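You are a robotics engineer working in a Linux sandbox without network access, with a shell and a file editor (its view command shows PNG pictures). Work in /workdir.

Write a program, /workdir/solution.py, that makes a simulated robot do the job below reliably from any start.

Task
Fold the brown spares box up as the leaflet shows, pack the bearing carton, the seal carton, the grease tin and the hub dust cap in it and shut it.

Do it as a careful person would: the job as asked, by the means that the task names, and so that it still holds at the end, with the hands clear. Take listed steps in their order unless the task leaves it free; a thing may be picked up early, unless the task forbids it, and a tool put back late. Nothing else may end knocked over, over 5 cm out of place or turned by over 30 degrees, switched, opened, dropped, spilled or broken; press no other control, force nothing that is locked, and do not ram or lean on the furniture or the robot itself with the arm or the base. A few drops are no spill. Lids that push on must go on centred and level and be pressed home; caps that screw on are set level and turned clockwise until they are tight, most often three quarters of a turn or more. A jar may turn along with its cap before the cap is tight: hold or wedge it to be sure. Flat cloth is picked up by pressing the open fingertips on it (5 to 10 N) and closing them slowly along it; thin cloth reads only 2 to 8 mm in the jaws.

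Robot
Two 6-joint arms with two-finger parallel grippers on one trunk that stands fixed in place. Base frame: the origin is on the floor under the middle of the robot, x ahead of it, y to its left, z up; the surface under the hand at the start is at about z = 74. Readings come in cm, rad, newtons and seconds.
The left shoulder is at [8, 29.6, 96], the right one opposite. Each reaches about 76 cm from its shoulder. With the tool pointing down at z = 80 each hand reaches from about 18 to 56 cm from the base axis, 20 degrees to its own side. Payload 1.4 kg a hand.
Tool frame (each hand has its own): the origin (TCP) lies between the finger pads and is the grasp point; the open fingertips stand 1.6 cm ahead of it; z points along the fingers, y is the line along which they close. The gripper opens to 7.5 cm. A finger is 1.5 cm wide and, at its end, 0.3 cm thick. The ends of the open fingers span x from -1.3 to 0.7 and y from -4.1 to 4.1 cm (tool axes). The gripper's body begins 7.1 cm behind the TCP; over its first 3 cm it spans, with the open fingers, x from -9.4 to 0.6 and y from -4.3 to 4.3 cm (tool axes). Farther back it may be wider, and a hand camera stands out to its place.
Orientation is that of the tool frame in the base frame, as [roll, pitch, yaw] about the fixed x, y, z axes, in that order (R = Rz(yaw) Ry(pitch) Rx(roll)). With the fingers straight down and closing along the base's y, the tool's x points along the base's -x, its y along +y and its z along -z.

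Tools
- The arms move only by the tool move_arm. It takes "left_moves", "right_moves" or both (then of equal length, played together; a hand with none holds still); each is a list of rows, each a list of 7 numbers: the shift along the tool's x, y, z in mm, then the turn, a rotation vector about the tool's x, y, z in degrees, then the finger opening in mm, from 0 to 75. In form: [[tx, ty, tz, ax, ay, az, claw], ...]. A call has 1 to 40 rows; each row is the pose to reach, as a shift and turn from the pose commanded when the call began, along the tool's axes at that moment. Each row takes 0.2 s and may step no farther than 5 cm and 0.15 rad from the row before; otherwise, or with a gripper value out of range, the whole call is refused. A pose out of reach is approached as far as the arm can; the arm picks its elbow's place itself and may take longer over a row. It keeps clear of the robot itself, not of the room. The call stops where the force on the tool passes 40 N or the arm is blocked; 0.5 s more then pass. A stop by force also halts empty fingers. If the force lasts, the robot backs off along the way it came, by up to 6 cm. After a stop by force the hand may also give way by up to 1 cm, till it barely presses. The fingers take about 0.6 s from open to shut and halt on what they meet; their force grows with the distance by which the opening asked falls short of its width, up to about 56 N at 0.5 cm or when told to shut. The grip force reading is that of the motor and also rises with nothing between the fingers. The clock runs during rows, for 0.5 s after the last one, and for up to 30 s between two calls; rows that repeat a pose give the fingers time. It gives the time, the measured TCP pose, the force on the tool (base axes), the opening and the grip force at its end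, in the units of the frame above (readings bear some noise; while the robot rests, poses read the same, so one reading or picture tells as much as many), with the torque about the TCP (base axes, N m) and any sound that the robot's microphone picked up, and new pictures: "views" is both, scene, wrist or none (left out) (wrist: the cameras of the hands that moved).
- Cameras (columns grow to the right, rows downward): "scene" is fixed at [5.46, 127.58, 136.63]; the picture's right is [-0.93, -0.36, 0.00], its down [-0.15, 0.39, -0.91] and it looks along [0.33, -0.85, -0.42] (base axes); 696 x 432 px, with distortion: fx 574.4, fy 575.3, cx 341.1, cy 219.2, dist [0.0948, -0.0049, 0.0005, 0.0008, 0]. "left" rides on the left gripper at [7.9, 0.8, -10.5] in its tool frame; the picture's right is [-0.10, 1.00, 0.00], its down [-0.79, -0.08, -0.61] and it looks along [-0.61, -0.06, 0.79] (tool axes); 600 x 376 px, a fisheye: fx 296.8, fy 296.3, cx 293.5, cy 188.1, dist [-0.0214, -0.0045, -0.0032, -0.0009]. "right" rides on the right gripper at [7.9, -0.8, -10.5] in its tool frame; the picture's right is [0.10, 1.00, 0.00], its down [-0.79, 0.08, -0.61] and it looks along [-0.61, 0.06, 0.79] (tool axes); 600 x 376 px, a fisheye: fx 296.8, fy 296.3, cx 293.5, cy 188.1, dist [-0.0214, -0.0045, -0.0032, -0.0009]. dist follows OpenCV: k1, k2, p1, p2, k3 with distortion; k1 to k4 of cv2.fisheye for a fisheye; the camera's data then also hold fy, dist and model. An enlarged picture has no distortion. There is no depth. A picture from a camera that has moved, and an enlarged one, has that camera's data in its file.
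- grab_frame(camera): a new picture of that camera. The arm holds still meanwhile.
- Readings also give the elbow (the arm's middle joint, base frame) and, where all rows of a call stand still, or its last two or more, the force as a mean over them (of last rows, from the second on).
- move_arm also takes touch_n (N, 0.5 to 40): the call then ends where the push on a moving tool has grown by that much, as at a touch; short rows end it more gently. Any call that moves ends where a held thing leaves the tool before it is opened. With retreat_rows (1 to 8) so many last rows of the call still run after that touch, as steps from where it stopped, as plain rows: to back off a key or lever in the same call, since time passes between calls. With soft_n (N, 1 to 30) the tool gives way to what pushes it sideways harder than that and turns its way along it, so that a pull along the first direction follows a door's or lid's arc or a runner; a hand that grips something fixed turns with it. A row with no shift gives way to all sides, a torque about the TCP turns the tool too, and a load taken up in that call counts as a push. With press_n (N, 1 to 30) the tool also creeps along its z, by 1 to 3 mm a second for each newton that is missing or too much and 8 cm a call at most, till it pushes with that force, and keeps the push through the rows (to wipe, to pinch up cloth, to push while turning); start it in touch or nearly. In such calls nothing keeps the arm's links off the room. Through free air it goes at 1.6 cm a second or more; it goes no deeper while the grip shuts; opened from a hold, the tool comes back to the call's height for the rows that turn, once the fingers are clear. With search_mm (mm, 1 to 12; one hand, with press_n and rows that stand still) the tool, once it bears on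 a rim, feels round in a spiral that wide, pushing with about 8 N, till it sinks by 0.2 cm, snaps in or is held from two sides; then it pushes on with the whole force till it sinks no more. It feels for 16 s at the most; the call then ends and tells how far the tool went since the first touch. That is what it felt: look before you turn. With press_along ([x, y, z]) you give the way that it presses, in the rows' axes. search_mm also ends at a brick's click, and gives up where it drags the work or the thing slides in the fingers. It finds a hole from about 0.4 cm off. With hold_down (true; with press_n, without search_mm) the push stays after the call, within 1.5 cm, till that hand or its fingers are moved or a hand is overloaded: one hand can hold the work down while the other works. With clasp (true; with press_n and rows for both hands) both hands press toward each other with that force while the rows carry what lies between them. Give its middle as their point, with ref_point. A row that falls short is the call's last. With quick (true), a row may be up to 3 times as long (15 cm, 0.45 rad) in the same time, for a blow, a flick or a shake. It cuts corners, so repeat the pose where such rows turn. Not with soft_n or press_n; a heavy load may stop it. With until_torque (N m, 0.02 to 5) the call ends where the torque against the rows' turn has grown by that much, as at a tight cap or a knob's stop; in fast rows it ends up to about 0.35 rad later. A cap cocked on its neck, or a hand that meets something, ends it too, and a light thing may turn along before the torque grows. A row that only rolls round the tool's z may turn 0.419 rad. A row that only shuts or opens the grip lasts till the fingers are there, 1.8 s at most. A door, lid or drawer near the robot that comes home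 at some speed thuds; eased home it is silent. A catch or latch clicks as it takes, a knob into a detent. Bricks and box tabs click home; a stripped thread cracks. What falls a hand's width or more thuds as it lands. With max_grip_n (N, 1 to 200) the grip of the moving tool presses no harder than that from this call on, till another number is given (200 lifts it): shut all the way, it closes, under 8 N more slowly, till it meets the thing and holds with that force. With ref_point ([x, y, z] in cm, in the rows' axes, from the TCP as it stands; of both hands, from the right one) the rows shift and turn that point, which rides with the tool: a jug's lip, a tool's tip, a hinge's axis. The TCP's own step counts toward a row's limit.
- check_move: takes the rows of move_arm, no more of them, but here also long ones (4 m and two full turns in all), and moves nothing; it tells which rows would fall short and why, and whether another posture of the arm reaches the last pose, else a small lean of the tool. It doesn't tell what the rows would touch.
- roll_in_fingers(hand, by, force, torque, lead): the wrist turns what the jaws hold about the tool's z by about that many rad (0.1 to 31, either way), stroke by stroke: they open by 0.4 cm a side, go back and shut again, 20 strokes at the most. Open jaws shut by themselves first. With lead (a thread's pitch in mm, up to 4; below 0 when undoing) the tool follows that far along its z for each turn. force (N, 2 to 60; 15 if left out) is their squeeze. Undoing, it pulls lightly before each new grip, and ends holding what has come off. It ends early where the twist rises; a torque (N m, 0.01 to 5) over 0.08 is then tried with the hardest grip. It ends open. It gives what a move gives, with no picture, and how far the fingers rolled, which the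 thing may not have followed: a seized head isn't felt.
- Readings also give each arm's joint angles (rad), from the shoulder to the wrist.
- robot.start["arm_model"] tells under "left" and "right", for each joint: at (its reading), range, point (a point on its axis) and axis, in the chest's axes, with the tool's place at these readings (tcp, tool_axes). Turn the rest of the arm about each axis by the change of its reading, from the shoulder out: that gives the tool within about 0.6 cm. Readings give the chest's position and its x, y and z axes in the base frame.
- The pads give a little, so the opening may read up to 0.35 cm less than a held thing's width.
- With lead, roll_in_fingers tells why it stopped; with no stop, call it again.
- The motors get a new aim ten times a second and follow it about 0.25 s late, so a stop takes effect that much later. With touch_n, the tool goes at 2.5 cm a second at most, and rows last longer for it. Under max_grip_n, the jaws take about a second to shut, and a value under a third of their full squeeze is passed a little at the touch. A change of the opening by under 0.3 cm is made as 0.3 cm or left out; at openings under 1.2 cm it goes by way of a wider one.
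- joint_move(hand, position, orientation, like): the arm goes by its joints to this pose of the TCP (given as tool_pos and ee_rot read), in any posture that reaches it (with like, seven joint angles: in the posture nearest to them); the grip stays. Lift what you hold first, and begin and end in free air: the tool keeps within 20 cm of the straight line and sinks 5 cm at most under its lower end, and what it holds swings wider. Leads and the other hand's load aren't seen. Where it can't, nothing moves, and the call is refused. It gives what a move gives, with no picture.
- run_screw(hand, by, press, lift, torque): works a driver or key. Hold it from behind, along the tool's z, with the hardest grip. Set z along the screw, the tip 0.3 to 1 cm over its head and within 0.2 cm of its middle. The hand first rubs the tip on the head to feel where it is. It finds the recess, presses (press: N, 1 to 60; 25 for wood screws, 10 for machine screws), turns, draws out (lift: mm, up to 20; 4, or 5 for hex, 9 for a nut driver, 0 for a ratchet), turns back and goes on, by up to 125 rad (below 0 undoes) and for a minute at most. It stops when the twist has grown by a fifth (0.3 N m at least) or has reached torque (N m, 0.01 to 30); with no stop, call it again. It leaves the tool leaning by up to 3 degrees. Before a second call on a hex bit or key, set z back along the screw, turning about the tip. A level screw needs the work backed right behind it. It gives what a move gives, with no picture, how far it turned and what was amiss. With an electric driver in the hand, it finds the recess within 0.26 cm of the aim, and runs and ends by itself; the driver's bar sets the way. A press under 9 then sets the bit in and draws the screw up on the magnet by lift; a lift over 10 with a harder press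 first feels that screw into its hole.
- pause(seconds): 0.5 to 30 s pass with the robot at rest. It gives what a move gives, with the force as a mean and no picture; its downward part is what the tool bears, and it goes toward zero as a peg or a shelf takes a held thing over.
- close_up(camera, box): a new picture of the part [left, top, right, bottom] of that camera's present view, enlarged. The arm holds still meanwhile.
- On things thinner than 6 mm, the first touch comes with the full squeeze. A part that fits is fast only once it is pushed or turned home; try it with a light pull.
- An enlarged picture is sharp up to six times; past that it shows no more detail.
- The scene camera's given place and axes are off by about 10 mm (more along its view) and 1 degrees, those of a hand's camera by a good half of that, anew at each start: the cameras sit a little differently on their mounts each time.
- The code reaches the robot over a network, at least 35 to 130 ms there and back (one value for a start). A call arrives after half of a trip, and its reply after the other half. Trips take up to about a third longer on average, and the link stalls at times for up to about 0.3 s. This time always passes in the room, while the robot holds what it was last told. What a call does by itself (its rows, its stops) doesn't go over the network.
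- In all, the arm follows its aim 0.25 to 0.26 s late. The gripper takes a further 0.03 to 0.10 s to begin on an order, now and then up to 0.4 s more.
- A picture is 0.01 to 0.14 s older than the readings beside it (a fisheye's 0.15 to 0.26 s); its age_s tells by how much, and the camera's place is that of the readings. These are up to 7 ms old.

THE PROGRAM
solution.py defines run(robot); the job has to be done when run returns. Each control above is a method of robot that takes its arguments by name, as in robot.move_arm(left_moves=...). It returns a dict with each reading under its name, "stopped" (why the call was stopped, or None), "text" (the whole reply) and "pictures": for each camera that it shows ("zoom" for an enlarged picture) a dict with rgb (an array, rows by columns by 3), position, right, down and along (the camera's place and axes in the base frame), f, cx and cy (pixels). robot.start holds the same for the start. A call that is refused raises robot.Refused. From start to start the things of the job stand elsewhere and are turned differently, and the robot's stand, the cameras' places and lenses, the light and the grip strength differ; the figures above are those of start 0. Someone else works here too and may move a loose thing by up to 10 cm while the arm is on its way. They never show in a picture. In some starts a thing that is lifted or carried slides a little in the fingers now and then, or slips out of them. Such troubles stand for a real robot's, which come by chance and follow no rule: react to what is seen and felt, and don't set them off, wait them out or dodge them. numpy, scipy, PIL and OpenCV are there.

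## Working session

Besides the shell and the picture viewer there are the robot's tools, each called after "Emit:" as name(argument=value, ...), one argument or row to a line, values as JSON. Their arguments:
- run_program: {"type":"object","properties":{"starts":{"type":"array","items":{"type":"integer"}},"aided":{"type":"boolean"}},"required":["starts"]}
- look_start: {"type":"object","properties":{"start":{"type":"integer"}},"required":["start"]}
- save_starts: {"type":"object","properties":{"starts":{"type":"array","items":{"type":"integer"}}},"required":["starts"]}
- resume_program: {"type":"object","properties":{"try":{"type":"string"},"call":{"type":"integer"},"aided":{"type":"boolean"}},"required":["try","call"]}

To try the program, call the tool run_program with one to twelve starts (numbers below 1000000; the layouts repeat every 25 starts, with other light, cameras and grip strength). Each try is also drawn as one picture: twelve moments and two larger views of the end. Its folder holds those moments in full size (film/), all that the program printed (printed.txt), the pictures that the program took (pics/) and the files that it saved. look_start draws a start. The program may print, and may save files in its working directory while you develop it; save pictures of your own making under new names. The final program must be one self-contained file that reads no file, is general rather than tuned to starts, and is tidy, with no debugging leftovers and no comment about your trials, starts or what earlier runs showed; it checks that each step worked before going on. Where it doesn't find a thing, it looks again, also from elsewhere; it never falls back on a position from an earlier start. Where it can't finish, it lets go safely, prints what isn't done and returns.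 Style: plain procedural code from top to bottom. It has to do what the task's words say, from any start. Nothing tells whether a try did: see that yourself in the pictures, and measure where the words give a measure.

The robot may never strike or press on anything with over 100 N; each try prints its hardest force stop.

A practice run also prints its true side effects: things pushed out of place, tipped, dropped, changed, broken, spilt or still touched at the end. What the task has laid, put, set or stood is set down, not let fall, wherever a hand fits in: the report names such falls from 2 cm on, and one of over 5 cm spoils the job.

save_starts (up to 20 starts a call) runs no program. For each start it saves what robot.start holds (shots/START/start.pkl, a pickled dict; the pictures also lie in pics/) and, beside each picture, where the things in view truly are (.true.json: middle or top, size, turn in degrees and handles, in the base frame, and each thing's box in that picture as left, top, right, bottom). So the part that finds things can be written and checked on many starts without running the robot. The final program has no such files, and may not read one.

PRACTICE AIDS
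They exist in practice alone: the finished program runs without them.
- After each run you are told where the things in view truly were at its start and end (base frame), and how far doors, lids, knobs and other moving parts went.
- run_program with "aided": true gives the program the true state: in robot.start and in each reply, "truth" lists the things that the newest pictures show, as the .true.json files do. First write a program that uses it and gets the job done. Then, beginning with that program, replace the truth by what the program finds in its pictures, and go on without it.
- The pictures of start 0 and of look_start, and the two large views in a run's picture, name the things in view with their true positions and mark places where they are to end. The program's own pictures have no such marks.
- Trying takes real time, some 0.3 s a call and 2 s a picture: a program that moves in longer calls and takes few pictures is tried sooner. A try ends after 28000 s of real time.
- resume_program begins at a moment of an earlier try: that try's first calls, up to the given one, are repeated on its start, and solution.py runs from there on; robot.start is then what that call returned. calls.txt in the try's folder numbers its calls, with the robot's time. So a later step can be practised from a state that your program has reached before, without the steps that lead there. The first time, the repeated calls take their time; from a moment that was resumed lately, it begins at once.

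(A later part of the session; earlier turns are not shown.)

```bash
cd /workdir; cat src/c_find.py
```

```text
# ---------------------------------------------------------------- following the box while it is folded

PLAIN = dict(f=300.0, cx=400.0, cy=230.0)


def plain_view(hand):
    """A new picture with straight lines kept straight, and which of its pixels show the room rather than the fingers."""
    picture, arm = snap(hand), ARM[hand]
    if "unwarp" not in arm:
        rays = np.stack([*np.meshgrid(np.arange(800) - PLAIN["cx"], np.arange(460) - PLAIN["cy"]), np.full((460, 800), PLAIN["f"])], -1)
        arm["unwarp"] = project(picture, np.eye(4), rays).astype(np.float32)
    free = cv2.remap(np.ones(picture["rgb"].shape[:2], np.uint8), arm["unwarp"], None, cv2.INTER_NEAREST)
    for finger in np.split(finger_balls(opening(hand)), 2):
        points = [ball[:3] + ball[3] * way for ball in finger for way in (X, Y, Z, -X, -Y, -Z, 1.7 * np.sign(ball[1]) * Y + X)]
        cv2.fillConvexPoly(free, cv2.convexHull(project(PLAIN, arm["mount"], points).astype(np.int32)), 0)
    free[380:] = 0
    return dict(PLAIN, rgb=cv2.remap(picture["rgb"], arm["unwarp"], None, cv2.INTER_LINEAR), free=cv2.erode(free, np.ones((5, 5))),
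                camera=picture["camera"])


def ramp(value, low, high):
    return np.clip((value - low) / (high - low), 0, 1)


def leave_out(view, corners):
    outline = project(view, view["camera"], corners)
    cv2.fillConvexPoly(view["free"], cv2.convexHull(np.clip(outline, -3000, 3000).astype(np.int32)), 0)


def box_view(hand):
    """A plain view with +1 where it shows card and -1 where it shows the table; the parts are left out."""
    view = plain_view(hand)
    for name, part in PARTS.items():
        if "place" in part:
            leave_out(view, part_corners(name, part["place"]))
    r, g, b = np.moveaxis(cv2.blur(view["rgb"].astype(np.float32), (3, 3)), -1, 0)
    warmth = (r - b) / (r + b + 20)
    view["signs"] = (ramp(warmth, 0.05, 0.13) * (r < 1.9 * g) - ramp(-warmth, 0.02, 0.08)) * view["free"]
    return view


def cover(signs, outlines):
    """The sum of the signs under convex outlines (pixels), and the number of pixels there."""
    mask = np.zeros(signs.shape, np.uint8)
    for outline in outlines:
        cv2.fillConvexPoly(mask, cv2.convexHull((16 * np.clip(outline, -3000, 3000)).astype(np.int32)), 1, shift=4)
    area = cv2.countNonZero(mask)
    return cv2.mean(signs, mask)[0] * area, area


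def box_cover(views, place, angles, key="signs"):
    frames, frame = panel_frames(angles), box_frame(place)
    slabs = [carry(frame @ frames[name], panel["slab"]) for name, panel in PANELS.items()]
    cuts = np.cumsum([len(slab) for slab in slabs])[:-1]
    return sum(cover(view[key], np.split(project(view, view["camera"], np.vstack(slabs)), cuts))[0] for view in views)


def climb(score, best, steps, rounds):
    """Raise a score by trying steps along each number, halving the steps in each round."""
    best, steps = np.array(best, float), np.diag(steps)
    value = score(best)
    for _ in range(rounds):
        before = None
        while before is None or np.any(before != best):
            before = best
            for step in [*steps, *-steps, None]:
                trial = 2 * best - before if step is None else best + step
                new = score(trial)
                if new > value:
                    best, value = trial, new
        steps = steps / 2
    return best, value


def fit_box(views, names=()):
    """The box's place and the angles of the named panels that match its outline in the views best."""
    frame, known = on_table(*BOX["place"]), np.array([BOX["angles"][name] for name in names], float)
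    in_a_row = all(PANELS[name]["crease"][0] == 0 for name in names)
    summed = np.tri(len(names)) if in_a_row else np.eye(len(names))  # panels in a row are searched by their angles to the table
    single = np.linalg.inv(summed)

    def state(values):
        middle = carry(frame, [values[0], values[1] + 6, 0])
        yaw = BOX["place"][2] + values[2]
        return np.r_[(middle - about(Z, yaw) @ (6 * Y))[:2], yaw], {**BOX["angles"], **dict(zip(names, single @ values[3:]))}

    def score(values):
        return box_cover(views, *state(values)) - 2 * np.abs(single @ values[3:] - known).sum() - 15 * np.abs(values[:3]).sum()

    fits = []
    for angles in (known, 0 * known, 0 * known + 88) if names else (known,):
        values = np.r_[0, 0, 0, summed @ angles]
        for _ in range(2):
            values[:3] = climb(lambda place: score(np.r_[place, values[3:]]), values[:3], (3, 3, 8), 4)[0]
            for i, way in enumerate(summed.T):
                values = max([values] + [values + np.r_[0, 0, 0, (angle - single[i] @ values[3:]) * way]
                                         for angle in range(-18, 110, 6)], key=score)
        fits.append(climb(score, values, (0.4, 0.4, 1.2) + (4,) * len(names), 4))
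    return state(max(fits, key=lambda fit: fit[1])[0])


def viewpoint(hand, target, height, distances):
    """A free pose from which a hand's camera sees a point at a slant, above its fingers."""
    things = cKDTree(obstacles())
    for distance, turned in product(distances, (0, -25, 25)):
        heading = about(Z, bearing(hand, target) + turned * SIDE[hand])
        rotation = heading @ about(Y, 20 - np.degrees(np.arctan2(distance, height))) @ DOWN
        tool = pose(target + height * Z - distance * heading @ X, rotation) @ pose(-ARM[hand]["mount"][:3, 3])
        q = solve(hand, tool)
        if slack(q) > 0.1 and clearance(hand, q, 7.5, things)[0] > 2:
            return tool
    return rest_pose(hand)


def look(*names):
    """Look at the box with both hands' cameras; update its place and the angles of the named panels."""
    for height in (30, 38, 24):
        for hand in sorted(HANDS, key=lambda hand: ARM[hand]["aim"][2, 3]):
            swing(hand, viewpoint(hand, carry(box_frame(), (0, 6, 3)), height, (26, 32, 20, 38, 14, 8, 2)), rest=2)
        views = [box_view(hand) for hand in HANDS]
        place, angles = fit_box(views, names)
        seen = box_cover([dict(view, free=view["free"].astype(np.float32)) for view in views], place, angles, "free")
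        share = box_cover(views, place, angles) / max(seen, 1)
        judge(views, names, place, angles, share)  # dev
        if seen > 20000 and share > 0.7:
            BOX.update(place=place, angles=angles)
            return
    raise Failed("the box was not found")


def check_box(hand):
    """Make sure by one picture that the box still lies where it was seen."""
    view = box_view(hand)
    place, angles = fit_box([view])
    gain = box_cover([view], place, angles) - box_cover([view], BOX["place"], angles)
    print(f"    check {hand} {np.round(place - BOX['place'], 1)} gain {gain:.0f}")  # dev
    if gain > 3000 and np.linalg.norm((place - BOX["place"]) * (1, 1, 0.3)) > (1.3 if angles["lid"] < 10 else 2.2):
        raise Failed("the box has moved")


# ---------------------------------------------------------------- finding the parts

def part_maps(view, xs, ys, slope):
    """On a level grid: where the view reaches, what isn't bare table, what isn't card either, and each part's colour."""
    eye, grid = view["camera"][:3, 3], np.stack(np.meshgrid(xs, ys, indexing="ij"), -1)
    frames = panel_frames(BOX["angles"])
    for name, panel in PANELS.items():
        corners = carry(box_frame() @ frames[name], panel["corners"])
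        if corners[:, 2].max() > TABLE + 8 and carry(inverse(view["camera"]), corners)[:, 2].min() > 1:
            leave_out(view, corners + 0.2 * (corners - corners.mean(0)))
    for name, part in PARTS.items():
        if "packed" in part:
            leave_out(view, part_corners(name, part["place"]))
    rgb = cv2.GaussianBlur(top_view(view, xs, ys, TABLE + 1.5).astype(np.float32), (0, 0), 0.7)
    free = top_view(dict(view, rgb=view["free"].astype(np.float32)), xs, ys, TABLE + 1.5) > 0.99
    free &= np.linalg.norm(grid - eye[:2], axis=-1) < slope * (eye[2] - TABLE)
    free = cv2.erode(free.astype(np.uint8), np.ones((3, 3))) > 0
    r, g, b = np.moveaxis(rgb, -1, 0)
    light = r + g + b + 30
    tone = np.stack([(r - b) / light, (2 * g - r - b) / light, 0.12 * np.log(light)], -1)
    card, table = card_and_table(rgb)
    table &= free
    usual = np.median(tone[table], 0) if table.any() else np.zeros(3)
    coarse = (int(np.ptp(ys) / 1.5), int(np.ptp(xs) / 1.5))
    ground = median_filter(cv2.resize(np.where(table[..., None], tone, usual), coarse, interpolation=cv2.INTER_AREA), (11, 11, 1))
    warm, green, bright = np.moveaxis(tone - cv2.resize(ground, (len(ys), len(xs))), -1, 0)
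    busy = ramp(np.sqrt(warm ** 2 + green ** 2 + np.maximum(bright, 0) ** 2), 0.025, 0.05)
    card &= cKDTree(box_dots()[:, :2]).query(grid, distance_upper_bound=6)[0] < 6
    card = cv2.dilate(cv2.morphologyEx(card.astype(np.uint8), cv2.MORPH_OPEN, np.ones((5, 5))), np.ones((3, 3)))
    maps = dict(zip(PARTS, [ramp(-tone[..., 1], 0.08, 0.16) * (r > b), ramp(-warm, 0.04, 0.1), ramp(green, 0.08, 0.2)]))
    maps["hub dust cap"] = 0.3 * ramp(bright, 0.02, 0.06) - sum(maps.values())
    maps.update(free=1, busy=busy, thing=busy * (1 - card))
    return {key: (layer * free).astype(np.float32) for key, layer in maps.items()}


def blob_score(name, maps, step):
    """How much each place looks like a part: a patch of its size and colour with bare ground round it."""
    radius = np.hypot(*np.meshgrid(*[np.arange(-int(6 / step), int(6 / step) + 1) * step] * 2))
    rim = 4.5 if PARTS[name]["square"] else 3.6

    def mean(key, where):
        kernel = (where / where.sum()).astype(np.float32)
        weight, total = (cv2.filter2D(sum(layers[k] for layers in maps), -1, kernel, borderType=cv2.BORDER_CONSTANT) for k in ("free", key))
        return total / np.maximum(weight, 0.8)

    ring = mean("thing", (radius > rim) & (radius < rim + 1.3))
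    return mean("thing", radius < 2.2) - 2.5 * ring + np.minimum(2 * mean(name, radius < 3.2), 0.5)


def survey():
    """Look over the table from several places; note where it is bare and where the parts that are not yet packed lie."""
    xs, ys, maps = np.arange(14, 86, 0.4), np.arange(-72, 72, 0.4), []
    grid = np.stack(np.meshgrid(xs, ys, indexing="ij"), -1)
    for places in (((26, 42, 1, 10), (26, 14, 1, 0), (44, 10, 14, 0), (44, 40, 14, 5)),
                   ((24, 52, 1, 25), (38, 52, 8, 20), (48, 27, 20, 0), (36, 2, 14, -20))):
        for hand in HANDS:
            to_rest(OTHER[hand])
            for x, y, lean, heading in places:
                tip = [x, y * SIDE[hand], 99]
                swing(hand, hand_pose(hand, tip, lean, 0, heading * SIDE[hand] - bearing(hand, tip)), 75, rest=2)
                maps.append(part_maps(plain_view(hand), xs, ys, 1.7))
        to_rest(HANDS[-1])
        taken, missing = np.zeros(grid.shape[:2], bool), []
        for name, part in PARTS.items():
            if "packed" not in part:
                known = np.linalg.norm(grid - part["place"][:2], axis=-1) < 2.5 if "place" in part else 0
                score = np.where(taken, 0, blob_score(name, maps, 0.4) + 0.25 * known)
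                best = np.unravel_index(score.argmax(), score.shape)
                print(f"  survey {name} {grid[best].round(1)} {score[best]:.2f} next {score[np.linalg.norm(grid - grid[best], axis=-1) > 5].max():.2f}")  # dev
                if score[best] < (0.9 if len(maps) == 8 else 0.6):
                    missing.append(name)
                    continue
                part["place"] = np.r_[grid[best], 0]
            taken |= np.linalg.norm(grid - part["place"][:2], axis=-1) < 5
        if not missing:
            busy = 2 * sum(layers["busy"] for layers in maps) >= sum(layers["free"] for layers in maps)
            STATE["busy"] = cKDTree(grid[(median_filter(busy, 5)) & ~taken])
            return
    raise Failed(f"the {missing[0]} was not found")


def sight_part(name, search):
    """Measure a part's place in one picture of its hand's camera, searching round the known place or only at it."""
    part, step = PARTS[name], 0.15
    view, start = plain_view(part["hand"]), part["place"]
    xs, ys = (np.arange(-16, 16, step) + start[i] for i in (0, 1))
    maps, grid = part_maps(view, xs, ys, 6), np.stack(np.meshgrid(xs, ys, indexing="ij"), -1)
    signs, eye = 2 * maps["thing"] - maps["free"], view["camera"][:3, 3]

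    def covered(place):
        rays = part_corners(name, place) - eye
        spots = eye + rays * (TABLE + 1.5 - eye[2]) / rays[:, 2:]
        return cover(signs, [(spots[:, 1::-1] - (ys[0], xs[0])) / step])

    if search:
        score = blob_score(name, [maps], step) - 0.01 * np.linalg.norm(grid - start[:2], axis=-1)
        start = np.r_[grid[np.unravel_index(score.argmax(), score.shape)], 0]
    place, value = max((climb(lambda place: covered(place)[0], start + turned * Z, (0.6, 0.6, 10), 4)
                        for turned in ((0, 30, 60) if search and part["square"] else (0,))), key=lambda fit: fit[1])
    judge_part(name, view, place, score.max() if search else 0, value / max(covered(place)[1], 1))  # dev
    if value < 0.4 * covered(place)[1] or (score.max() < 0.6 if search else np.linalg.norm((place - start)[:2]) > 2):
        return False
    part["place"] = place
    return True


def find_part(name):
    """Look down on a part from above and measure its place."""
    hand = PARTS[name]["hand"]
    swing(hand, viewpoint(hand, np.r_[PARTS[name]["place"][:2], TABLE + 1], 30, (10, 15, 20, 25, 30, 36, 4)), 75, rest=2)
    return sight_part(name, True)
```

```bash
cd /workdir; cat src/a_arm.py
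```

```text
"""Fold the brown spares box as its leaflet shows, pack the four parts and shut it.

Lengths are in cm. The box frame has its origin on the table under the middle of the floor panel,
y toward the lid and x toward the side wall that is nearer to the robot. It is left-handed when the
lid lies to the robot's left, so that both cases are the same with the hands swapped.
"""
import re
from itertools import product

import cv2
import numpy as np
from scipy.ndimage import gaussian_filter, map_coordinates, median_filter
from scipy.optimize import least_squares
from scipy.spatial import cKDTree
from scipy.spatial.distance import cdist
from scipy.spatial.transform import Rotation

TABLE, BODY_FRONT, BODY_TOP, FAR_LIMIT = 74.0, 15.5, 89.5, 70.0
HANDS = ("left", "right")
SIDE = {"left": 1, "right": -1}
OTHER = {"left": "right", "right": "left"}
STATE = {}
ARM = {}


class Failed(Exception):
    """A step could not be done."""


# ---------------------------------------------------------------- geometry

def turn(vector):
    return cv2.Rodrigues(np.asarray(vector, float))[0]


def turn_vector(matrix):
    return Rotation.from_matrix(matrix).as_rotvec()


def about(axis, degrees):
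    return turn(unit(axis) * np.radians(degrees))


def unit(vector):
    return np.asarray(vector, float) / np.linalg.norm(vector)


def pose(position, rotation=np.eye(3)):
    matrix = np.eye(4)
    matrix[:3, :3], matrix[:3, 3] = rotation, position
    return matrix


def nudge(six):
    return pose(six[:3], turn(six[3:]))


def inverse(matrix):
    return pose(-matrix[:3, :3].T @ matrix[:3, 3], matrix[:3, :3].T)


def carry(matrix, points):
    return np.asarray(points, float) @ matrix[:3, :3].T + matrix[:3, 3]


def blend(a, b, share):
    return pose(a[:3, 3] + share * (b[:3, 3] - a[:3, 3]),
                a[:3, :3] @ turn(share * turn_vector(a[:3, :3].T @ b[:3, :3])))


def raised(tool, height):
    return pose(height * Z) @ tool


def backed(tool, distance):
    return tool @ pose(-distance * Z)


def gap(a, b):
    """Distance and angle (rad) between two poses."""
    return np.linalg.norm(a[:3, 3] - b[:3, 3]), np.linalg.norm(turn_vector(a[:3, :3].T @ b[:3, :3]))


def on_table(x, y, yaw):
    return pose([x, y, TABLE], about(Z, yaw))


def wrap(degrees):
    return (degrees + 180) % 360 - 180


X, Y, Z = np.eye(3)
DOWN = np.diag([-1.0, 1.0, -1.0])

# ---------------------------------------------------------------- arm model

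JOINT_RANGE = np.array([[-2.58, 3.01], [-1.53, 2.05], [0.45, 3.05], [-1.535, 1.535], [0.04, 3.1], [-2.059, 2.059]])
STIFFNESS = np.array([80.0, 80.0, 80.0, 10.0, 10.0, 10.0])
MOST_TRAIL = 13.8  # the arm counts as blocked when the tool trails its command by 15 cm
# Expected size of each error of an arm: foot (6), joint zeros (6), hand on the wrist (6), play (6), sag (6).
ERROR_SIZE = np.r_[[0.5] * 3, [0.012] * 3, [0.012] * 6, [1.2] * 3, [0.06] * 3, [0.002] * 6,
                   0.0, 0.002, 0.002, 0.012, 0.012, 0.0] + 1e-6
# Balls (x, y, z, radius) that hold the hand behind its fingers, in the tool frame.
HAND_BALLS = np.array([(x, y, -7.8, 1.3) for x in (-0.8, -4.4, -8) for y in (-4, -1.4, 1.4, 4)] +
                      [(-4.4, 0, -10, 3), (-4.4, 0, -13.3, 3), (-4.4, 0, -16.6, 3.8), (1.5, 0, -11, 1.8), (4.8, 0, -11.2, 1.6),
                       (8.3, 0, -11.5, 1.8)])


def joint_lines(hand):
    """A point on each joint's axis, the axis and the joint's reading with the upper arm upright and the tool down."""
    s = SIDE[hand]
    return [((6, 30 * s, 92), -s * Z, 0), ((8, 30 * s, 96), Y, 0), ((8, 30 * s, 122.4), Y, np.pi / 2),
            ((32.5, 30 * s, 128.4), Y, np.pi / 2), ((32.5, 30 * s, 121), s * X, np.pi / 2), ((32.5, 30 * s, 117.5), s * Z, 0)]


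def chain(hand, q):
    """Tool pose and joint axes (point, direction) of the ideal arm."""
    link, axes = np.eye(4), []
    for (point, axis, zero), angle in zip(joint_lines(hand), q):
        axes.append((carry(link, point), link[:3, :3] @ axis))
        rotation = turn(axis * (angle - zero))
        link = link @ pose(point - rotation @ point, rotation)
    return link @ pose([28.1, 30 * SIDE[hand], 104.37], DOWN), axes


def joint_angles(hand, tool):
    """Joint angles of the ideal arm for a tool pose; the elbow is stretched where it is too far."""
    s = SIDE[hand]
    wrist = carry(tool, [-4.4, 0, -16.63]) - [6, 30 * s, 96]
    heading = np.arctan2(wrist[1], wrist[0])
    back = turn(-heading * Z)
    wrist, x, z = back @ wrist, back @ tool[:3, 0], back @ tool[:3, 2]
    link = unit([z[0], 0, z[2]])
    reach = wrist - 7.4 * link - 2 * X
    upper, fore = 26.4, np.hypot(24.5, 6)
    bend = np.arccos(np.clip((reach[0] ** 2 + reach[2] ** 2 - upper ** 2 - fore ** 2) / (2 * upper * fore), -1, 1))
    q2 = np.arctan2(reach[0], reach[2]) - np.arctan2(fore * np.sin(bend), upper + fore * np.cos(bend))
    q3 = bend + np.arctan2(6, 24.5)
    q4 = np.arctan2(link[0], link[2]) % (2 * np.pi) - q2 - q3
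    x0 = np.array([link[2], 0, -link[0]])
    return np.array([-s * heading, q2, q3, q4, np.pi / 2 + s * np.arcsin(z[1]),
                     -s * np.arctan2(x @ np.cross(z, x0), x @ x0)])


def slack(q):
    """How far the joints are from their ends (rad)."""
    return min(np.min(q - JOINT_RANGE[:, 0]), np.min(JOINT_RANGE[:, 1] - q))


def bearing(hand, point):
    return np.degrees(np.arctan2(point[1] - 30 * SIDE[hand], point[0] - 6))


def span(hand, point):
    return np.hypot(point[0] - 6, point[1] - 30 * SIDE[hand])


def gravity_load(tool, axes):
    wrist = carry(tool, [-4.4, 0, -16.63])
    masses = [((axes[1][0] + axes[2][0]) / 2, 1.4, 2), ((axes[2][0] + axes[3][0]) / 2, 1.0, 3),
              ((axes[3][0] + wrist) / 2, 0.45, 4), (wrist + 5 * tool[:3, 2], 1.0, 6)]
    return np.array([sum(0.0981 * mass * ((at[0] - point[0]) * axis[1] - (at[1] - point[1]) * axis[0])
                         for at, mass, link in masses if link > j) for j, (point, axis) in enumerate(axes)])


def leverage(hand, q, point):
    """Joint torques (N m) for each newton along the base axes at a point of the tool."""
    tool, axes = chain(hand, q)
    return np.array([np.cross(axis, carry(tool, point) - at) for at, axis in axes]) / 100


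def give(hand, q, point, push):
    """How far the joints (rad) and the tool (cm) give way when a point of the tool pushes with a force."""
    bend = leverage(hand, q, point) @ push / STIFFNESS
    return bend, gap(chain(hand, q)[0], chain(hand, q + bend)[0])[0]


def true_tool(hand, q, lean, errors=None):
    """Where the tool really is at joint readings q, the joints having last moved the way of lean."""
    e = ARM[hand]["errors"] if errors is None else errors
    foot, wrist = pose([6, 30 * SIDE[hand], 92]), pose([-4.4, 0, -12])
    bent = q + e[6:12] + (e[18:24] - 0.002) * lean + e[24:30] * gravity_load(*chain(hand, q))
    return foot @ nudge(e[:6]) @ inverse(foot) @ chain(hand, bent)[0] @ wrist @ nudge(e[12:18]) @ inverse(wrist)


def solve(hand, target):
    """Joint readings at which the real tool is at the target."""
    ideal = target @ ARM[hand]["warp"]
    for _ in range(3):
        q = joint_angles(hand, ideal)
        ARM[hand]["warp"] = inverse(true_tool(hand, q, 0)) @ chain(hand, q)[0]
        ideal = target @ ARM[hand]["warp"]
    return joint_angles(hand, ideal)


def read_tool(hand):
    reading = STATE["reading"]
    return pose(reading[hand + "_tool_pos"], Rotation.from_euler("xyz", reading[hand + "_ee_rot"]).as_matrix())


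def read_joints(hand):
    return joint_angles(hand, read_tool(hand))


def read_lean(hand):
    return np.tanh((joint_angles(hand, ARM[hand]["command"]) - read_joints(hand)) / 0.006)


def tool_now(hand):
    return true_tool(hand, read_joints(hand), read_lean(hand))


def opening(hand):
    return STATE["reading"][hand + "_opening"]


# ---------------------------------------------------------------- motion

def call(name, **arguments):
    try:
        reply = getattr(STATE["robot"], name)(**arguments)
    except STATE["robot"].Refused as refusal:
        raise Failed(f"{name} was refused: {refusal}")
    if "time_s" in reply:
        STATE["reading"] = reply
    STATE["clicks"] += sum(line.count("click") for line in re.findall(r"heard:.*", reply["text"]))
    return reply


def start_arms(robot):
    STATE.update(robot=robot, reading=robot.start, clicks=0)
    for hand in HANDS:
        ARM[hand] = dict(errors=np.zeros(30), warp=np.eye(4), command=read_tool(hand), aim=read_tool(hand),
                         q=read_joints(hand), lean=np.zeros(6), grip=10 * min(opening(hand), 7.5),
                         push=np.zeros(3), touch=1.6 * Z, load=np.zeros((0, 4)),
                         friction=np.array([0.005, 0.016, 0.012, 0.011, 0.009, 0.009]), lost=False, stops=0)


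def play(tracks, may_stop=False, **options):
    """Run joint tracks {hand: [(q, grip, push), ...]}, one row per entry, leading each joint by its friction and load."""
    length = max(len(track) for track in tracks.values())
    rows = {}
    for hand, track in tracks.items():
        arm, rows[hand] = ARM[hand], []
        for q, grip, push in track + track[-1:] * (length - len(track)):
            arm["lean"] = np.clip(arm["lean"] + (q - arm["q"]) / 0.002, -1, 1)
            arm["q"], arm["grip"], arm["push"] = q, grip, push
            led = q + (arm["friction"] + 0.002 - arm["errors"][18:24]) * arm["lean"]
            if push.any():
                bend, trail = give(hand, q, arm["touch"], push)
                led = led + bend * min(1, MOST_TRAIL / trail)
            rows[hand].append((chain(hand, np.clip(led, *JOINT_RANGE.T))[0], grip))
        arm["row"] = rows[hand][-1]
    done = 0
    while done < length:
        for hand in HANDS:  # a stop also ends the push of the hand that holds the work down
            if hand not in rows and ARM[hand]["push"].any() and gap(ARM[hand]["command"], ARM[hand]["row"][0])[0] > 0.1:
                rows[hand] = [ARM[hand]["row"]] * length
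        steps, reached, at = {hand: [] for hand in rows}, [], {hand: ARM[hand]["command"] for hand in rows}
        for i in range(done, length):
            parts = int(max(max(np.divide(gap(at[hand], rows[hand][i][0]), (4.8, 0.145))) for hand in rows)) + 1
            reached += [i] * (parts - 1) + [i + 1]
            for hand in rows:
                goal, grip = rows[hand][i]
                steps[hand] += [(blend(at[hand], goal, (k + 1) / parts), grip) for k in range(parts)]
                at[hand] = goal
        moves = {}
        for hand in steps:
            shifts = [(inverse(ARM[hand]["command"]) @ goal, grip) for goal, grip in steps[hand][:40]]
            moves[hand + "_moves"] = [[*map(float, 10 * shift[:3, 3]), *map(float, np.degrees(turn_vector(shift[:3, :3]))),
                                       float(grip)] for shift, grip in shifts]
            ARM[hand]["command"] = steps[hand][:40][-1][0]
        reply = call("move_arm", views="none", **moves, **options)
        done, stop = reached[:40][-1], reply["stopped"] or ""
        if stop or "out of reach" in reply["text"]:
            print("cut short:", stop or reply["text"][:300])  # dev
            for hand in HANDS if stop else steps:
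                ARM[hand].update(command=read_tool(hand), lost=True)
            row = re.search(r"row (\d+)", stop)
            if "held thing left" in stop and row:
                done = reached[min(int(row[1]), len(reached)) - 1]
                continue
            for hand in tracks:
                ARM[hand]["stops"] += np.linalg.norm(ARM[hand]["push"]) > 20 and "force" in stop
                ARM[hand].update(aim=tool_now(hand), q=read_joints(hand), push=np.zeros(3))
            if may_stop:
                return
            raise Failed("a move was cut short: " + (stop or "out of reach"))


def find_command(hand):
    """After a stop the commanded pose is known only roughly: set it anew, in free air."""
    if ARM[hand]["lost"]:
        command = ARM[hand]["command"]
        call("joint_move", hand=hand, position=command[:3, 3].tolist(),
             orientation=Rotation.from_matrix(command[:3, :3]).as_euler("xyz").tolist())
        ARM[hand]["lost"] = False


def go(paths, speed=8.0, rest=0, **options):
    """Follow straight lines through {hand: [pose or (pose, grip, push), ...]} at speed cm/s, the hands in step."""
    tracks = {hand: [] for hand in paths}
    now = {hand: (ARM[hand]["aim"], ARM[hand]["grip"], ARM[hand]["push"]) for hand in paths}
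    for i in range(max(map(len, paths.values()))):
        goals = {}
        for hand, path in paths.items():
            goal = path[min(i, len(path) - 1)]
            goal = goal if isinstance(goal, tuple) else (goal,)
            goals[hand] = goal + now[hand][len(goal):]
        lengths = [max(*np.multiply(gap(now[hand][0], goal), (1, 14)), abs(grip - now[hand][1]) / 20,
                       np.linalg.norm(push - now[hand][2]) / 8) for hand, (goal, grip, push) in goals.items()]
        count = max(1, int(np.ceil(max(lengths) / (0.2 * speed) - 1e-6)))
        for hand, (goal, grip, push) in goals.items():
            for share in np.arange(1, count + 1) / count:
                q = solve(hand, blend(now[hand][0], goal, share))
                if slack(q) < -0.12:
                    raise Failed(f"the {hand} hand is at the end of its reach")
                tracks[hand].append((q, now[hand][1] + share * (grip - now[hand][1]), now[hand][2] + share * (push - now[hand][2])))
        now = goals
    for hand in paths:
        ARM[hand]["aim"] = now[hand][0]
    play({hand: track + track[-1:] * rest for hand, track in tracks.items()}, **options)


def finger_balls(width):
    """Balls (x, y, z, radius) that hold the fingers at an opening, in the tool frame."""
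    one = np.array([(0, 0.3, 0.9, 0.8), (-0.3, 0.5, -1.2, 1), (-2.3, 0.4, -0.9, 0.8), (-0.5, 0.9, -3.5, 1.3),
                    (-4.4, 0.5, -2.9, 1.1), (-0.8, 1.1, -5.7, 1.5), (-4.4, 1.1, -5.5, 1.6), (-8, 1, -5.2, 1.5)])
    one[:, 1] += width / 2
    return np.vstack([one, one * [1, -1, 1, 1]])


def arm_balls(hand, track, width):
    """Centres (for each row of joint angles) and radii of balls that hold the arm and what it carries."""
    track = np.atleast_2d(track)
    link, links = np.eye(4), []
    for (point, axis, zero), angles in zip(joint_lines(hand), track.T):
        step = np.tile(np.eye(4), (len(track), 1, 1))
        step[:, :3, :3] = Rotation.from_rotvec(np.outer(angles - zero, axis)).as_matrix()
        step[:, :3, 3] = point - step[:, :3, :3] @ point
        link = link @ step
        links.append(link)
    s = SIDE[hand]
    hand_balls = np.vstack([finger_balls(width), HAND_BALLS, ARM[hand]["load"]])
    tool = pose([28.1, 30 * s, 104.37], DOWN) @ inverse(ARM[hand]["warp"])
    parts = [(1, [(8, 30 * s, z, 4.8) for z in (109, 116, 122.4)]),
             (2, [(8 + 24.5 * share, 30 * s, 122.4 + 6 * share, 4) for share in np.linspace(0.2, 1, 6)]),
             (3, [(32.5, 30 * s, 124.5, 3.4), (35.5, 30 * s, 121, 4), (38.5, 30 * s, 121, 4)]),
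             (5, np.c_[carry(tool, hand_balls[:, :3]), hand_balls[:, 3]])]
    centres = [np.einsum("nij,mj->nmi", links[i][:, :3], np.c_[np.array(balls)[:, :3], np.ones(len(balls))]) for i, balls in parts]
    return np.concatenate(centres, 1), np.concatenate([np.array(balls)[:, 3] for _, balls in parts])


def clearance(hand, track, width, things):
    """For each row of joint angles: the least distance to the things, the table, the robot's body and the other arm."""
    centres, radii = arm_balls(hand, track, width)
    others, other_radii = arm_balls(OTHER[hand], ARM[OTHER[hand]]["q"], ARM[OTHER[hand]]["grip"] / 10)
    arms = cdist(centres.reshape(-1, 3), others[0]) - other_radii
    body = np.hypot(np.maximum(centres[..., 0] - BODY_FRONT, 0), np.maximum(centres[..., 2] - BODY_TOP, 0))
    near = [things.query(centres, distance_upper_bound=9)[0] - 0.3, centres[..., 2] - TABLE + 1, body - 1,
            FAR_LIMIT - centres[..., 0], arms.min(1).reshape(body.shape) - 1.5]
    return np.min(np.min(near, 0) - radii, 1)


def joint_track(stops, step):
    stops = np.array(stops)
    return np.vstack([np.linspace(a, b, int(np.abs(b - a).max() / step) + 1, endpoint=False)
                      for a, b in zip(stops, stops[1:])] + [stops[-1]])


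def route(hand, goal, width):
    """Joint angles to pass on the way to a pose, the shortest found that keeps clear of everything."""
    things, random = cKDTree(obstacles()), np.random.default_rng(0)
    begin, end = ARM[hand]["q"], solve(hand, goal)
    if slack(end) < -0.02:
        raise Failed(f"a pose is out of the {hand} hand's reach")
    width = max(width, ARM[hand]["grip"] / 10)
    first, last = clearance(hand, [begin, end], width, things)

    def above(q, height):
        return joint_angles(hand, raised(chain(hand, q)[0], height))

    def spare(stops):
        track = joint_track(stops, 0.04)
        travel = 0.04 * np.arange(len(track))
        wanted = np.minimum(2.0, np.minimum(first + 5 * travel, last + 5 * travel[::-1]) - 0.3)
        return np.min(clearance(hand, track, width, things) - wanted)

    ways = [[begin, end]]
    for up, down in product((0, 5, 12, 20), repeat=2):
        ways.append([begin, above(begin, up), above(end, down), end])
    for _ in range(400):
        up, down = random.choice((0, 5, 12), 2)
        middle = begin + random.uniform(0.2, 0.8) * (end - begin) + random.normal(0, (0.4, 0.3, 0.3, 0.4, 0.4, 0.6))
        ways.append([begin, above(begin, up), middle, above(end, down), end])
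    ways = [way for way in ways if all(slack(q) > min(0.03, slack(begin), slack(end)) - 0.01 for q in way)]
    ways.sort(key=lambda way: np.linalg.norm(np.diff(way, axis=0) * (3, 3, 2, 1, 1, 0.5), axis=1).sum())
    best = (-99, None)
    for way in ways:
        best = max(best, (spare(way), way), key=lambda entry: entry[0])
        if best[0] >= 0:
            break
    if best[0] < 0: print(f"  route {hand} spare {best[0]:.1f} ends {first:.1f} {last:.1f}")  # dev
    if best[0] < -1.7:
        raise Failed(f"the {hand} arm found no free way")
    return best[1]


def swing(hand, goal, grip=None, rest=1):
    """Move freely to a pose, by the joints and round everything in the way."""
    find_command(hand)
    grip = ARM[hand]["grip"] if grip is None else grip
    track = joint_track(route(hand, goal, grip / 10), 0.09)
    ends = [track[-1] + share * (track[-2] - track[-1]) for share in (0.4, 0.1)] + [track[-1]] * (1 + rest)
    ARM[hand]["aim"] = goal
    play({hand: [(q, grip, np.zeros(3)) for q in [*track[1:-1], *ends]]})
    if max(np.divide(gap(read_tool(hand), ARM[hand]["command"]), (3.5, 0.12))) > 1:
        print("  off its command", hand, np.round(gap(read_tool(hand), ARM[hand]["command"]), 2))  # dev
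        ARM[hand]["lost"] = True
        find_command(hand)


def hand_pose(hand, tip, lean_out=0.0, lean_side=0.0, roll=0.0):
    """Fingertips at a point, turned in degrees from pointing down with the camera toward the shoulder."""
    rotation = about(Z, bearing(hand, tip)) @ about(Y, -lean_out) @ about(X, lean_side) @ about(Z, roll) @ DOWN
    return backed(pose(tip, rotation), 1.6)


def rest_pose(hand):
    return hand_pose(hand, [28, 38 * SIDE[hand], 98])


def to_rest(hand):
    if gap(ARM[hand]["aim"], rest_pose(hand))[0] > 2:
        swing(hand, rest_pose(hand), rest=0)


def back_off():
    """Stop pressing, loosen the grips and lift the hands clear of the work."""
    for hand in HANDS:
        ARM[hand].update(touch=1.6 * Z, load=np.zeros((0, 4)))
        tool = tool_now(hand)
        if tool[2, 3] < TABLE + 22:
            grip = min(10 * opening(hand) + 15, 75)
            for path in ([(tool, grip, 0 * Z), tool, backed(tool, 4)], [raised(backed(tool, 4), 5)]):
                try:
                    go({hand: path}, speed=6)
                except Failed as failure:
                    print(failure)
```

```bash
cd /workdir; cat src/b_see.py
```

```text
# ---------------------------------------------------------------- the box as hinged panels

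def box_panels():
    """Each panel's parent, the middle of its crease, the way out from the crease, its length and its corners, all flat."""
    def both(half):
        return half + [(-x, y) for x, y in half[::-1]]

    rows = [("floor", None, (0, 0), Y, both([(8.65, -9.15), (8.65, 9.15)])),
            ("front wall", "floor", (0, -9.15), -Y, both([(8.8, -14.47), (8.8, -9.15)])),
            ("wall top", "front wall", (0, -14.47), -Y, both([(8.36, -15.13), (8.8, -14.47)])),
            ("inner wall", "wall top", (0, -15.13), -Y, both([(3.0, -20.24), (3.2, -20.54), (6.33, -20.54), (6.53, -20.24),
                                                              (8.09, -20.24), (8.36, -15.13)])),
            ("back wall", "floor", (0, 9.15), Y, both([(8.63, 9.15), (8.63, 14.46)])),
            ("lid", "back wall", (0, 14.46), Y, both([(8.24, 14.46), (8.24, 31.75)])),
            ("lid flap", "lid", (0, 31.75), Y, both([(7.77, 31.75), (6.57, 36.3)]))]
    for side, s in (("near", 1), ("far", -1)):
        ear = [(9, 8.82), (13.77, 8.82), (13.77, 12.83), (12.77, 14.8), (9, 14.8)]
        wing = [(8.17, 15.14), (9, 15.34), (10, 15.93), (10.9, 16.97), (12.7, 20.13), (12.7, 29.43), (8.17, 31.02)]
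        for name, parent, crease, out, corners in [
                ("side", "floor", (8.65, 0), X, [(8.65, -8.82), (13.95, -8.82), (13.95, 8.82), (8.65, 8.82)]),
                ("front ear", side + " side", (11.4, -8.82), -Y, [(x, -y) for x, y in ear[::-1]]),
                ("back ear", side + " side", (11.4, 8.82), Y, ear), ("lid wing", "lid", (8.17, 24.8), X, wing)]:
            rows.append((f"{side} {name}", parent, (s * crease[0], crease[1]), out * [s, 1, 1],
                         [(s * x, y) for x, y in corners[::s]]))
    panels = {}
    for name, parent, crease, out, corners in rows:
        crease, corners = np.r_[crease, 0.15], np.c_[corners, np.full(len(corners), 0.15)]
        length = 5.11 if name == "inner wall" else np.max((corners - crease) @ out)
        outline = corners[:, :2].astype(np.float32)
        grid = product(*(np.arange(low, high, 1.2) for low, high in zip(outline.min(0), outline.max(0))))
        dots = [(x, y, 0.15) for x, y in grid if cv2.pointPolygonTest(outline, (float(x), float(y)), False) > 0]
        for a, b in zip(corners, np.roll(corners, 1, 0)):
            dots += list(np.linspace(a, b, int(np.linalg.norm(b - a)) + 1, endpoint=False))
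        panels[name] = dict(parent=parent, crease=crease, out=out, axis=np.cross(out, Z), length=length, corners=corners,
                            dots=np.array(dots), slab=np.vstack([corners - 0.15 * Z, corners + 0.15 * Z]))
    return panels


PANELS = box_panels()
BOX = {}
PARTS = {"bearing carton": dict(width=5.4, height=2.0, square=True), "seal carton": dict(width=5.6, height=1.8, square=True),
         "grease tin": dict(width=5.0, height=2.1, square=False), "hub dust cap": dict(width=5.0, height=2.2, square=False)}


def box_frame(place=None):
    return on_table(*(BOX["place"] if place is None else place)) @ np.diag([BOX["mirror"], 1, 1, 1])


def from_box(way):
    return box_frame()[:3, :3] @ way


def panel_frames(angles):
    """What carries each panel from its flat place to its folded place, in the box frame."""
    frames = {None: np.eye(4)}
    for name, panel in PANELS.items():
        rotation = turn(panel["axis"] * np.radians(angles[name]))
        frames[name] = frames[panel["parent"]] @ pose(panel["crease"] - rotation @ panel["crease"], rotation)
    return frames


def part_corners(name, place):
    part = PARTS[name]
    turns = np.radians(np.arange(45, 360, 90) if part["square"] else np.arange(0, 360, 15))
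    rim = part["width"] / (2 ** 0.5 if part["square"] else 2) * np.c_[np.cos(turns), np.sin(turns), 0 * turns]
    return carry(on_table(*place), np.vstack([rim, rim + part["height"] * Z]))


def obstacles(but=None):
    """Points on everything that stands on the table, in the base frame."""
    points = [[(200, 0, 0)]]
    if "place" in BOX:
        frames = panel_frames(BOX["angles"])
        points += [carry(box_frame() @ frames[name], panel["dots"]) for name, panel in PANELS.items()]
    for name, part in PARTS.items():
        if "place" in part and name not in (but, STATE.get("taking")):
            top = np.split(part_corners(name, part["place"]), 2)[1]
            points += [np.linspace(top, np.roll(top, shift, 0), 6).reshape(-1, 3) for shift in (1, len(top) // 2)]
    return np.vstack(points)


# ---------------------------------------------------------------- cameras

def camera_pose(picture):
    u, _, v = np.linalg.svd(np.array([picture["right"], picture["down"], picture["along"]], float).T)
    return pose(picture["position"], u @ v)


def project(picture, camera, points):
    local = (np.asarray(points, float) - camera[:3, 3]) @ camera[:3, :3]
    k = picture.get("dist")
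    if picture.get("model") == "fisheye":
        radius = np.hypot(local[..., 0], local[..., 1]) + 1e-9
        angle = np.arctan2(radius, local[..., 2])
        a = np.minimum(angle, 1.1) ** 2
        x, y = (local[..., i] * angle * (1 + a * (k[0] + a * (k[1] + a * (k[2] + a * k[3])))) / radius for i in (0, 1))
    else:
        x, y = (local[..., i] / np.maximum(local[..., 2], 1e-3) for i in (0, 1))
        if k is not None and len(k):
            a = np.minimum(x * x + y * y, 2)
            gain = 1 + a * (k[0] + a * (k[1] + a * k[4]))
            x, y = x * gain + 2 * k[2] * x * y + k[3] * (a + 2 * x * x), y * gain + k[2] * (a + 2 * y * y) + 2 * k[3] * x * y
    return np.stack([picture["f"] * x + picture["cx"], picture.get("fy", picture["f"]) * y + picture["cy"]], -1)


def camera_now(hand):
    if hand == "scene": return STATE["scene"]  # dev
    return tool_now(hand) @ ARM[hand]["mount"]


def snap(hand):
    """A new picture from a hand's camera, with the camera's best known pose."""
    return dict(call("grab_frame", camera=hand)["pictures"][hand], camera=camera_now(hand))


def enlarge(hand, points):
    """An enlarged picture of the part of a camera's view that holds the points."""
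    whole = STATE["robot"].start["pictures"][hand]
    height, width = whole["rgb"].shape[:2]
    pixels = project(whole, camera_now(hand), points)
    low = np.clip(pixels.min(0), 0, [width - 40, height - 40])
    high = np.clip(pixels.max(0), low + 40, [width, height])
    picture = call("close_up", camera=hand, box=[*map(int, low), *map(int, high)])["pictures"]["zoom"]
    return dict(picture, camera=camera_now(hand))


def top_view(picture, xs, ys, z):
    """The picture as laid on the level plane at height z, indexed by x and y; black where it doesn't reach."""
    grid = np.stack([*np.meshgrid(xs, ys, indexing="ij"), np.full((len(xs), len(ys)), z)], -1)
    pixels = project(picture, picture["camera"], grid).astype(np.float32)
    return cv2.remap(picture["rgb"], pixels[..., 0], pixels[..., 1], cv2.INTER_LINEAR)


def card_and_table(rgb):
    r, g, b = np.moveaxis(rgb.astype(np.float32), -1, 0)
    card = (r > 1.18 * b) & (g > 1.06 * b) & (r > 1.04 * g) & (r < 1.6 * g) & (r > 50)
    return card, (b > 1.12 * r) & (b > 40)


# ---------------------------------------------------------------- the flat blank and the calibration of the arms

HALF_OUTLINE = np.array([
    (0, -20.24), (3.0, -20.24), (3.2, -20.54), (6.33, -20.54), (6.53, -20.24), (8.09, -20.24), (8.36, -15.13),
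    (8.8, -14.6), (9, -14.8), (12.77, -14.8), (13.77, -12.83), (13.77, -8.82), (13.95, -8.82), (13.95, 8.82),
    (13.77, 8.82), (13.77, 12.83), (12.77, 14.8), (9, 14.8), (9, 15.34), (10, 15.93), (10.9, 16.97), (12.7, 20.13),
    (12.7, 29.43), (8.25, 31.02), (8.24, 31.75), (7.77, 31.75), (6.57, 36.3), (0, 36.3)])
OUTLINE = np.vstack([HALF_OUTLINE, HALF_OUTLINE[::-1] * [-1, 1]])


def outline_samples():
    points, normals = [], []
    for a, b in zip(OUTLINE, OUTLINE[1:]):
        for distance in np.arange(0.4, np.linalg.norm(b - a) - 0.3, 0.5):
            along = unit(b - a)
            x, y = a + distance * along
            if not (8.9 < abs(x) < 10.5 and 14 < y < 17):
                points.append([x, y, 0.3])
                normals.append([along[1], -along[0], 0])
    return np.array(points), np.array(normals)


def outline_edges(picture, camera, reach):
    """Where the card meets the table, within reach pixels of the outline; camera is in the box frame."""
    warmth = gaussian_filter(picture["rgb"][..., 0].astype(np.float32) - picture["rgb"][..., 2], 0.7)
    points, normals = outline_samples()
    points[np.sum((camera[:3, 3] - points) * normals, 1) > 0, 2] = 0.17
    pixels = project(picture, camera, points)
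    along = project(picture, camera, points + 0.05 * np.cross(Z, normals)) - pixels
    across = along[:, ::-1] * [1, -1] / (np.linalg.norm(along, axis=1)[:, None] + 1e-9)
    across *= np.sign(np.sum((project(picture, camera, points + 0.05 * normals) - pixels) * across, 1))[:, None]
    offsets = np.arange(-reach - 3, reach + 3.01, 0.5)
    scan = pixels[:, None] + across[:, None] * offsets[:, None]
    value = map_coordinates(warmth, [scan[..., 1], scan[..., 0]], order=1, cval=np.nan)
    drop = np.nan_to_num(np.where((value[:, :-12] > 15) & (value[:, 12:] < -10), value[:, 4:-8] - value[:, 8:-4], 0))
    best = np.clip(drop.argmax(1), 1, drop.shape[1] - 2)
    before, peak, after = (drop[np.arange(len(best)), best + i] for i in (-1, 0, 1))
    found = (peak > 18) & (peak >= before) & (peak >= after)
    offset = offsets[best + 6] + 0.25 * (before - after) / np.minimum(before - 2 * peak + after, -1e-6)
    return points[found], (pixels + across * offset[:, None])[found], across[found]


def fit_camera(picture, guess, reaches=(40, 30, 20, 10, 5, 3, 2)):
    """The camera's pose in the box frame from the flat blank's outline, its covariance and the edges that fit."""
    six = np.zeros(6)
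    for reach in reaches:
        points, pixels, across = outline_edges(picture, guess @ nudge(six), reach)

        def misses(six):
            return np.r_[np.sum((project(picture, guess @ nudge(six), points) - pixels) * across, 1),
                         0.2 * six[:3], 4 * six[3:]]

        fit = least_squares(misses, six, loss="cauchy", f_scale=max(reach / 5, 0.5))
        six = fit.x
    return guess @ nudge(six), 0.6 * np.linalg.inv(fit.jac.T @ fit.jac), int(np.sum(np.abs(fit.fun[:-6]) < 0.8))


def search_blank(picture):
    """The camera's pose in the box frame, with no guess of where the blank lies, and the edges that fit."""
    xs, ys = np.arange(-15, 110, 0.8), np.arange(-85, 85, 0.8)
    card, table = card_and_table(top_view(picture, xs, ys, TABLE + 0.3))
    seen = card.astype(np.float32) - table
    hits = []
    for yaw in range(0, 360, 4):
        shape = np.zeros((91, 91), np.uint8)
        corners = (OUTLINE - [0, 8]) @ about(Z, yaw)[:2, :2].T / 0.8 + 45
        cv2.fillPoly(shape, [np.round(corners[:, ::-1]).astype(np.int32)], 1)
        score = cv2.matchTemplate(seen, 2 * shape.astype(np.float32) - cv2.dilate(shape, np.ones((9, 9))), cv2.TM_CCORR)
        i, j = np.unravel_index(score.argmax(), score.shape)
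        hits.append((score.max(), yaw, on_table(xs[i + 45], ys[j + 45], yaw) @ pose(-8 * Y)))
    best = max(hits, key=lambda hit: hit[0])
    turned = max((hit for hit in hits if abs(wrap(hit[1] - best[1])) > 150), key=lambda hit: hit[0])
    fits = [fit_camera(picture, inverse(hit[2]) @ picture["camera"]) for hit in (best, turned)]
    return max(fits, key=lambda fit: fit[2])


def find_fingertips(hand):
    """Correct the camera's place on the hand by where the open fingertips show against the card."""
    mount, half = ARM[hand]["mount"], opening(hand) / 2 + 0.156
    tips = np.array([[0.55, -half, 1.43], [0.55, half, 1.43]])
    picture = enlarge(hand, carry(tool_now(hand), [tip + [dx, dy, 0] for tip in tips for dx in (-3, 3) for dy in (-2, 2)]))
    red = gaussian_filter(picture["rgb"][..., 0].astype(np.float32), 1.0)
    scale, seen = picture["f"] / 14, []
    for column, row in project(picture, mount, tips):
        left, top = max(int(column - 2.2 * scale), 0), max(int(row - 2.2 * scale), 0)
        part = red[top:int(row + 2.6 * scale), left:int(column + 2.2 * scale)]
        dark, bright = np.percentile(part, 2), np.median(part[:int(scale)])
        finger = cv2.morphologyEx((part < 0.62 * dark + 0.38 * bright).astype(np.uint8), cv2.MORPH_OPEN, np.ones((7, 7)))
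        labels = cv2.connectedComponents(finger)[1]
        rows, columns = np.nonzero(labels == np.bincount(labels[-1], minlength=2)[1:].argmax() + 1)
        if len(rows) < 200 or rows.min() < 0.4 * scale:
            return False
        left, top = left + int(columns[rows.argmin()] - 0.4 * scale), top + int(rows.min() - 0.3 * scale)
        part = red[top:top + int(0.9 * scale), max(left, 0):left + int(0.9 * scale)]
        dark, bright = np.percentile(part, 5), np.median(part[:int(0.2 * scale)])
        rows, columns = np.nonzero(part < (dark + bright) / 2)
        if bright < 1.4 * dark or left < 0 or rows.min() < 2:
            return False
        end = rows < rows.min() + 0.2 * scale
        seen.append([left + columns[end].mean(), top + rows[end].mean()])
    fit = least_squares(lambda six: np.r_[(project(picture, mount @ nudge(six), tips) - seen).ravel() / 0.5,
                                          six[:3] / 0.8, six[3:] / 0.008], np.zeros(6))
    if fit.cost < 15:
        ARM[hand]["mount"] = mount @ nudge(fit.x)
        for view in STATE["views"]:
            view["age"] = 0
        adjust()
    return fit.cost < 15


def adjust():
    """Fit the errors of both arms and the blank's places to all views of the flat blank."""
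    views, places = STATE["views"], STATE["places"]
    size = np.r_[ERROR_SIZE, ERROR_SIZE, np.tile([30.0, 30.0, 60.0], len(places))]
    values = np.r_[ARM["left"]["errors"], ARM["right"]["errors"], np.ravel(places)]
    mean = np.r_[np.zeros(60), np.ravel(places)]

    def miss(view, values):
        hand, first = view["hand"], 30 * HANDS.index(view["hand"])
        camera = true_tool(hand, view["q"], view["lean"], values[first:first + 30]) @ ARM[hand]["mount"]
        off = inverse(on_table(*values[60:].reshape(-1, 3)[view["place"]]) @ view["camera"]) @ camera
        return view["weight"] @ np.r_[off[:3, 3], turn_vector(off[:3, :3])]

    for _ in range(3):
        normal, pull = np.diag(size ** -2), (mean - values) / size ** 2
        for view in views:
            first, now = 30 * HANDS.index(view["hand"]), miss(view, values)
            if "slope" not in view or view["age"] < 6:
                view["slope"] = np.zeros((6, 33))
                view["free"] = np.r_[first:first + 30, 60 + 3 * view["place"] + np.arange(3)]
                for k, index in enumerate(view["free"]):
                    view["slope"][:, k] = (miss(view, values + 1e-5 * (np.arange(len(values)) == index)) - now) / 1e-5
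            view["age"] += 1
            view["miss"] = np.linalg.norm(now)
            trust = 1 / (1 + (view["miss"] / 5) ** 2) if view["age"] > 2 else 1
            normal[np.ix_(view["free"], view["free"])] += trust * view["slope"].T @ view["slope"]
            pull[view["free"]] -= trust * view["slope"].T @ now
        values = values + np.linalg.solve(normal, pull)
    ARM["left"]["errors"], ARM["right"]["errors"] = values[:30], values[30:60]
    places[:] = values[60:].reshape(-1, 3).tolist()
    BOX["place"] = np.array(places[-1])
    for hand in HANDS:
        ARM[hand]["aim"] = true_tool(hand, ARM[hand]["q"], 0)


def sight_blank(hand):
    """Add a view of the flat blank to the calibration. A blank that has moved gets a new place."""
    picture, places = snap(hand), STATE["places"]
    known = sum(view["hand"] == hand for view in STATE["views"])
    camera, spread, edges = fit_camera(picture, inverse(box_frame()) @ picture["camera"]) if places else (None, None, 0)
    if edges < 110:
        camera, spread, edges = max((camera, spread, edges), search_blank(picture), key=lambda fit: fit[2])
    if edges < 70:
        return False
    frame = picture["camera"] @ inverse(camera)
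    if not places or (known >= 3 and gap(frame, box_frame())[0] > 2.0):
        places.append([frame[0, 3], frame[1, 3], np.degrees(np.arctan2(frame[1, 0], frame[0, 0]))])
    spread = spread + np.diag(np.r_[[0.05] * 3, [0.0015] * 3] ** 2)
    STATE["views"].append(dict(hand=hand, q=read_joints(hand), lean=read_lean(hand), camera=camera, age=0,
                               place=len(places) - 1, weight=np.linalg.cholesky(np.linalg.inv(spread)).T))
    adjust()
    return True


def learn_friction(hand):
    arm = ARM[hand]
    lag = (joint_angles(hand, arm["command"]) - read_joints(hand)) * arm["lean"]
    arm["lags"].append(np.where(np.abs(arm["lean"]) == 1, lag, arm["friction"]))
    arm["friction"] = np.clip(0.92 * np.median(arm["lags"], 0), 0.002, 0.04)


def calibrate():
    """Look at the flat blank from several postures of each arm, and at the fingertips."""
    STATE.update(views=[], places=[])
    STATE["scene"] = camera_pose(STATE["robot"].start["pictures"]["scene"])  # dev
    BOX.update(angles=dict.fromkeys(PANELS, 0.0), mirror=1, pinched=dict.fromkeys(PANELS, 0))
    for hand in HANDS:
        ARM[hand]["mount"] = inverse(read_tool(hand)) @ camera_pose(STATE["robot"].start["pictures"][hand])
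        ARM[hand]["lags"] = [ARM[hand]["friction"]]
    for hand in HANDS:
        swing(hand, rest_pose(hand), 75)
    postures = [((32, 10, 99), 0, 0, 35), ((36, 2, 90), 10, 0, 0), ((42, 12, 88), 15, 20, 75),
                ((40, -4, 87), 25, -20, -60), ((30, 4, 86), 0, -25, 20), ((44, 4, 88), 35, 25, -20),
                ((40, 14, 86), 5, -15, -70), ((36, -6, 88), 20, 10, 85)]
    for hand in HANDS:
        s = SIDE[hand]
        for (x, y, z), lean_out, lean_side, roll in postures:
            swing(hand, hand_pose(hand, [x, y * s, z], lean_out, lean_side * s, roll * s), rest=2)
            learn_friction(hand)
            sight_blank(hand)
        if sum(view["hand"] == hand for view in STATE["views"]) < 5:
            raise Failed("the flat box was not found")
        for y in (1, 23, 4, 20):
            spot = carry(box_frame(), y * Y)
            away = spot - [6, 30 * s, TABLE]
            lean_out = np.clip(3 * (np.linalg.norm(away) - 42), 0, 45)
            tip = spot + 5 * (np.cos(np.radians(lean_out + 30)) * Z - np.sin(np.radians(lean_out + 30)) * unit(away))
            goal = hand_pose(hand, tip + 1.5 * Z, lean_out)
            if slack(solve(hand, goal)) > 0.03:
                swing(hand, raised(goal, 4))
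                go({hand: [goal]}, rest=2)
                found = find_fingertips(hand)
                sight_blank(hand)
                go({hand: [raised(goal, 5)]})
                if found:
                    break
        else:
            raise Failed(f"the {hand} fingertips were not seen")
        swing(hand, rest_pose(hand))
    BOX["mirror"] = 1 if np.cos(np.radians(BOX["place"][2])) < 0 else -1
    BOX["hands"] = HANDS[::BOX["mirror"]]
```

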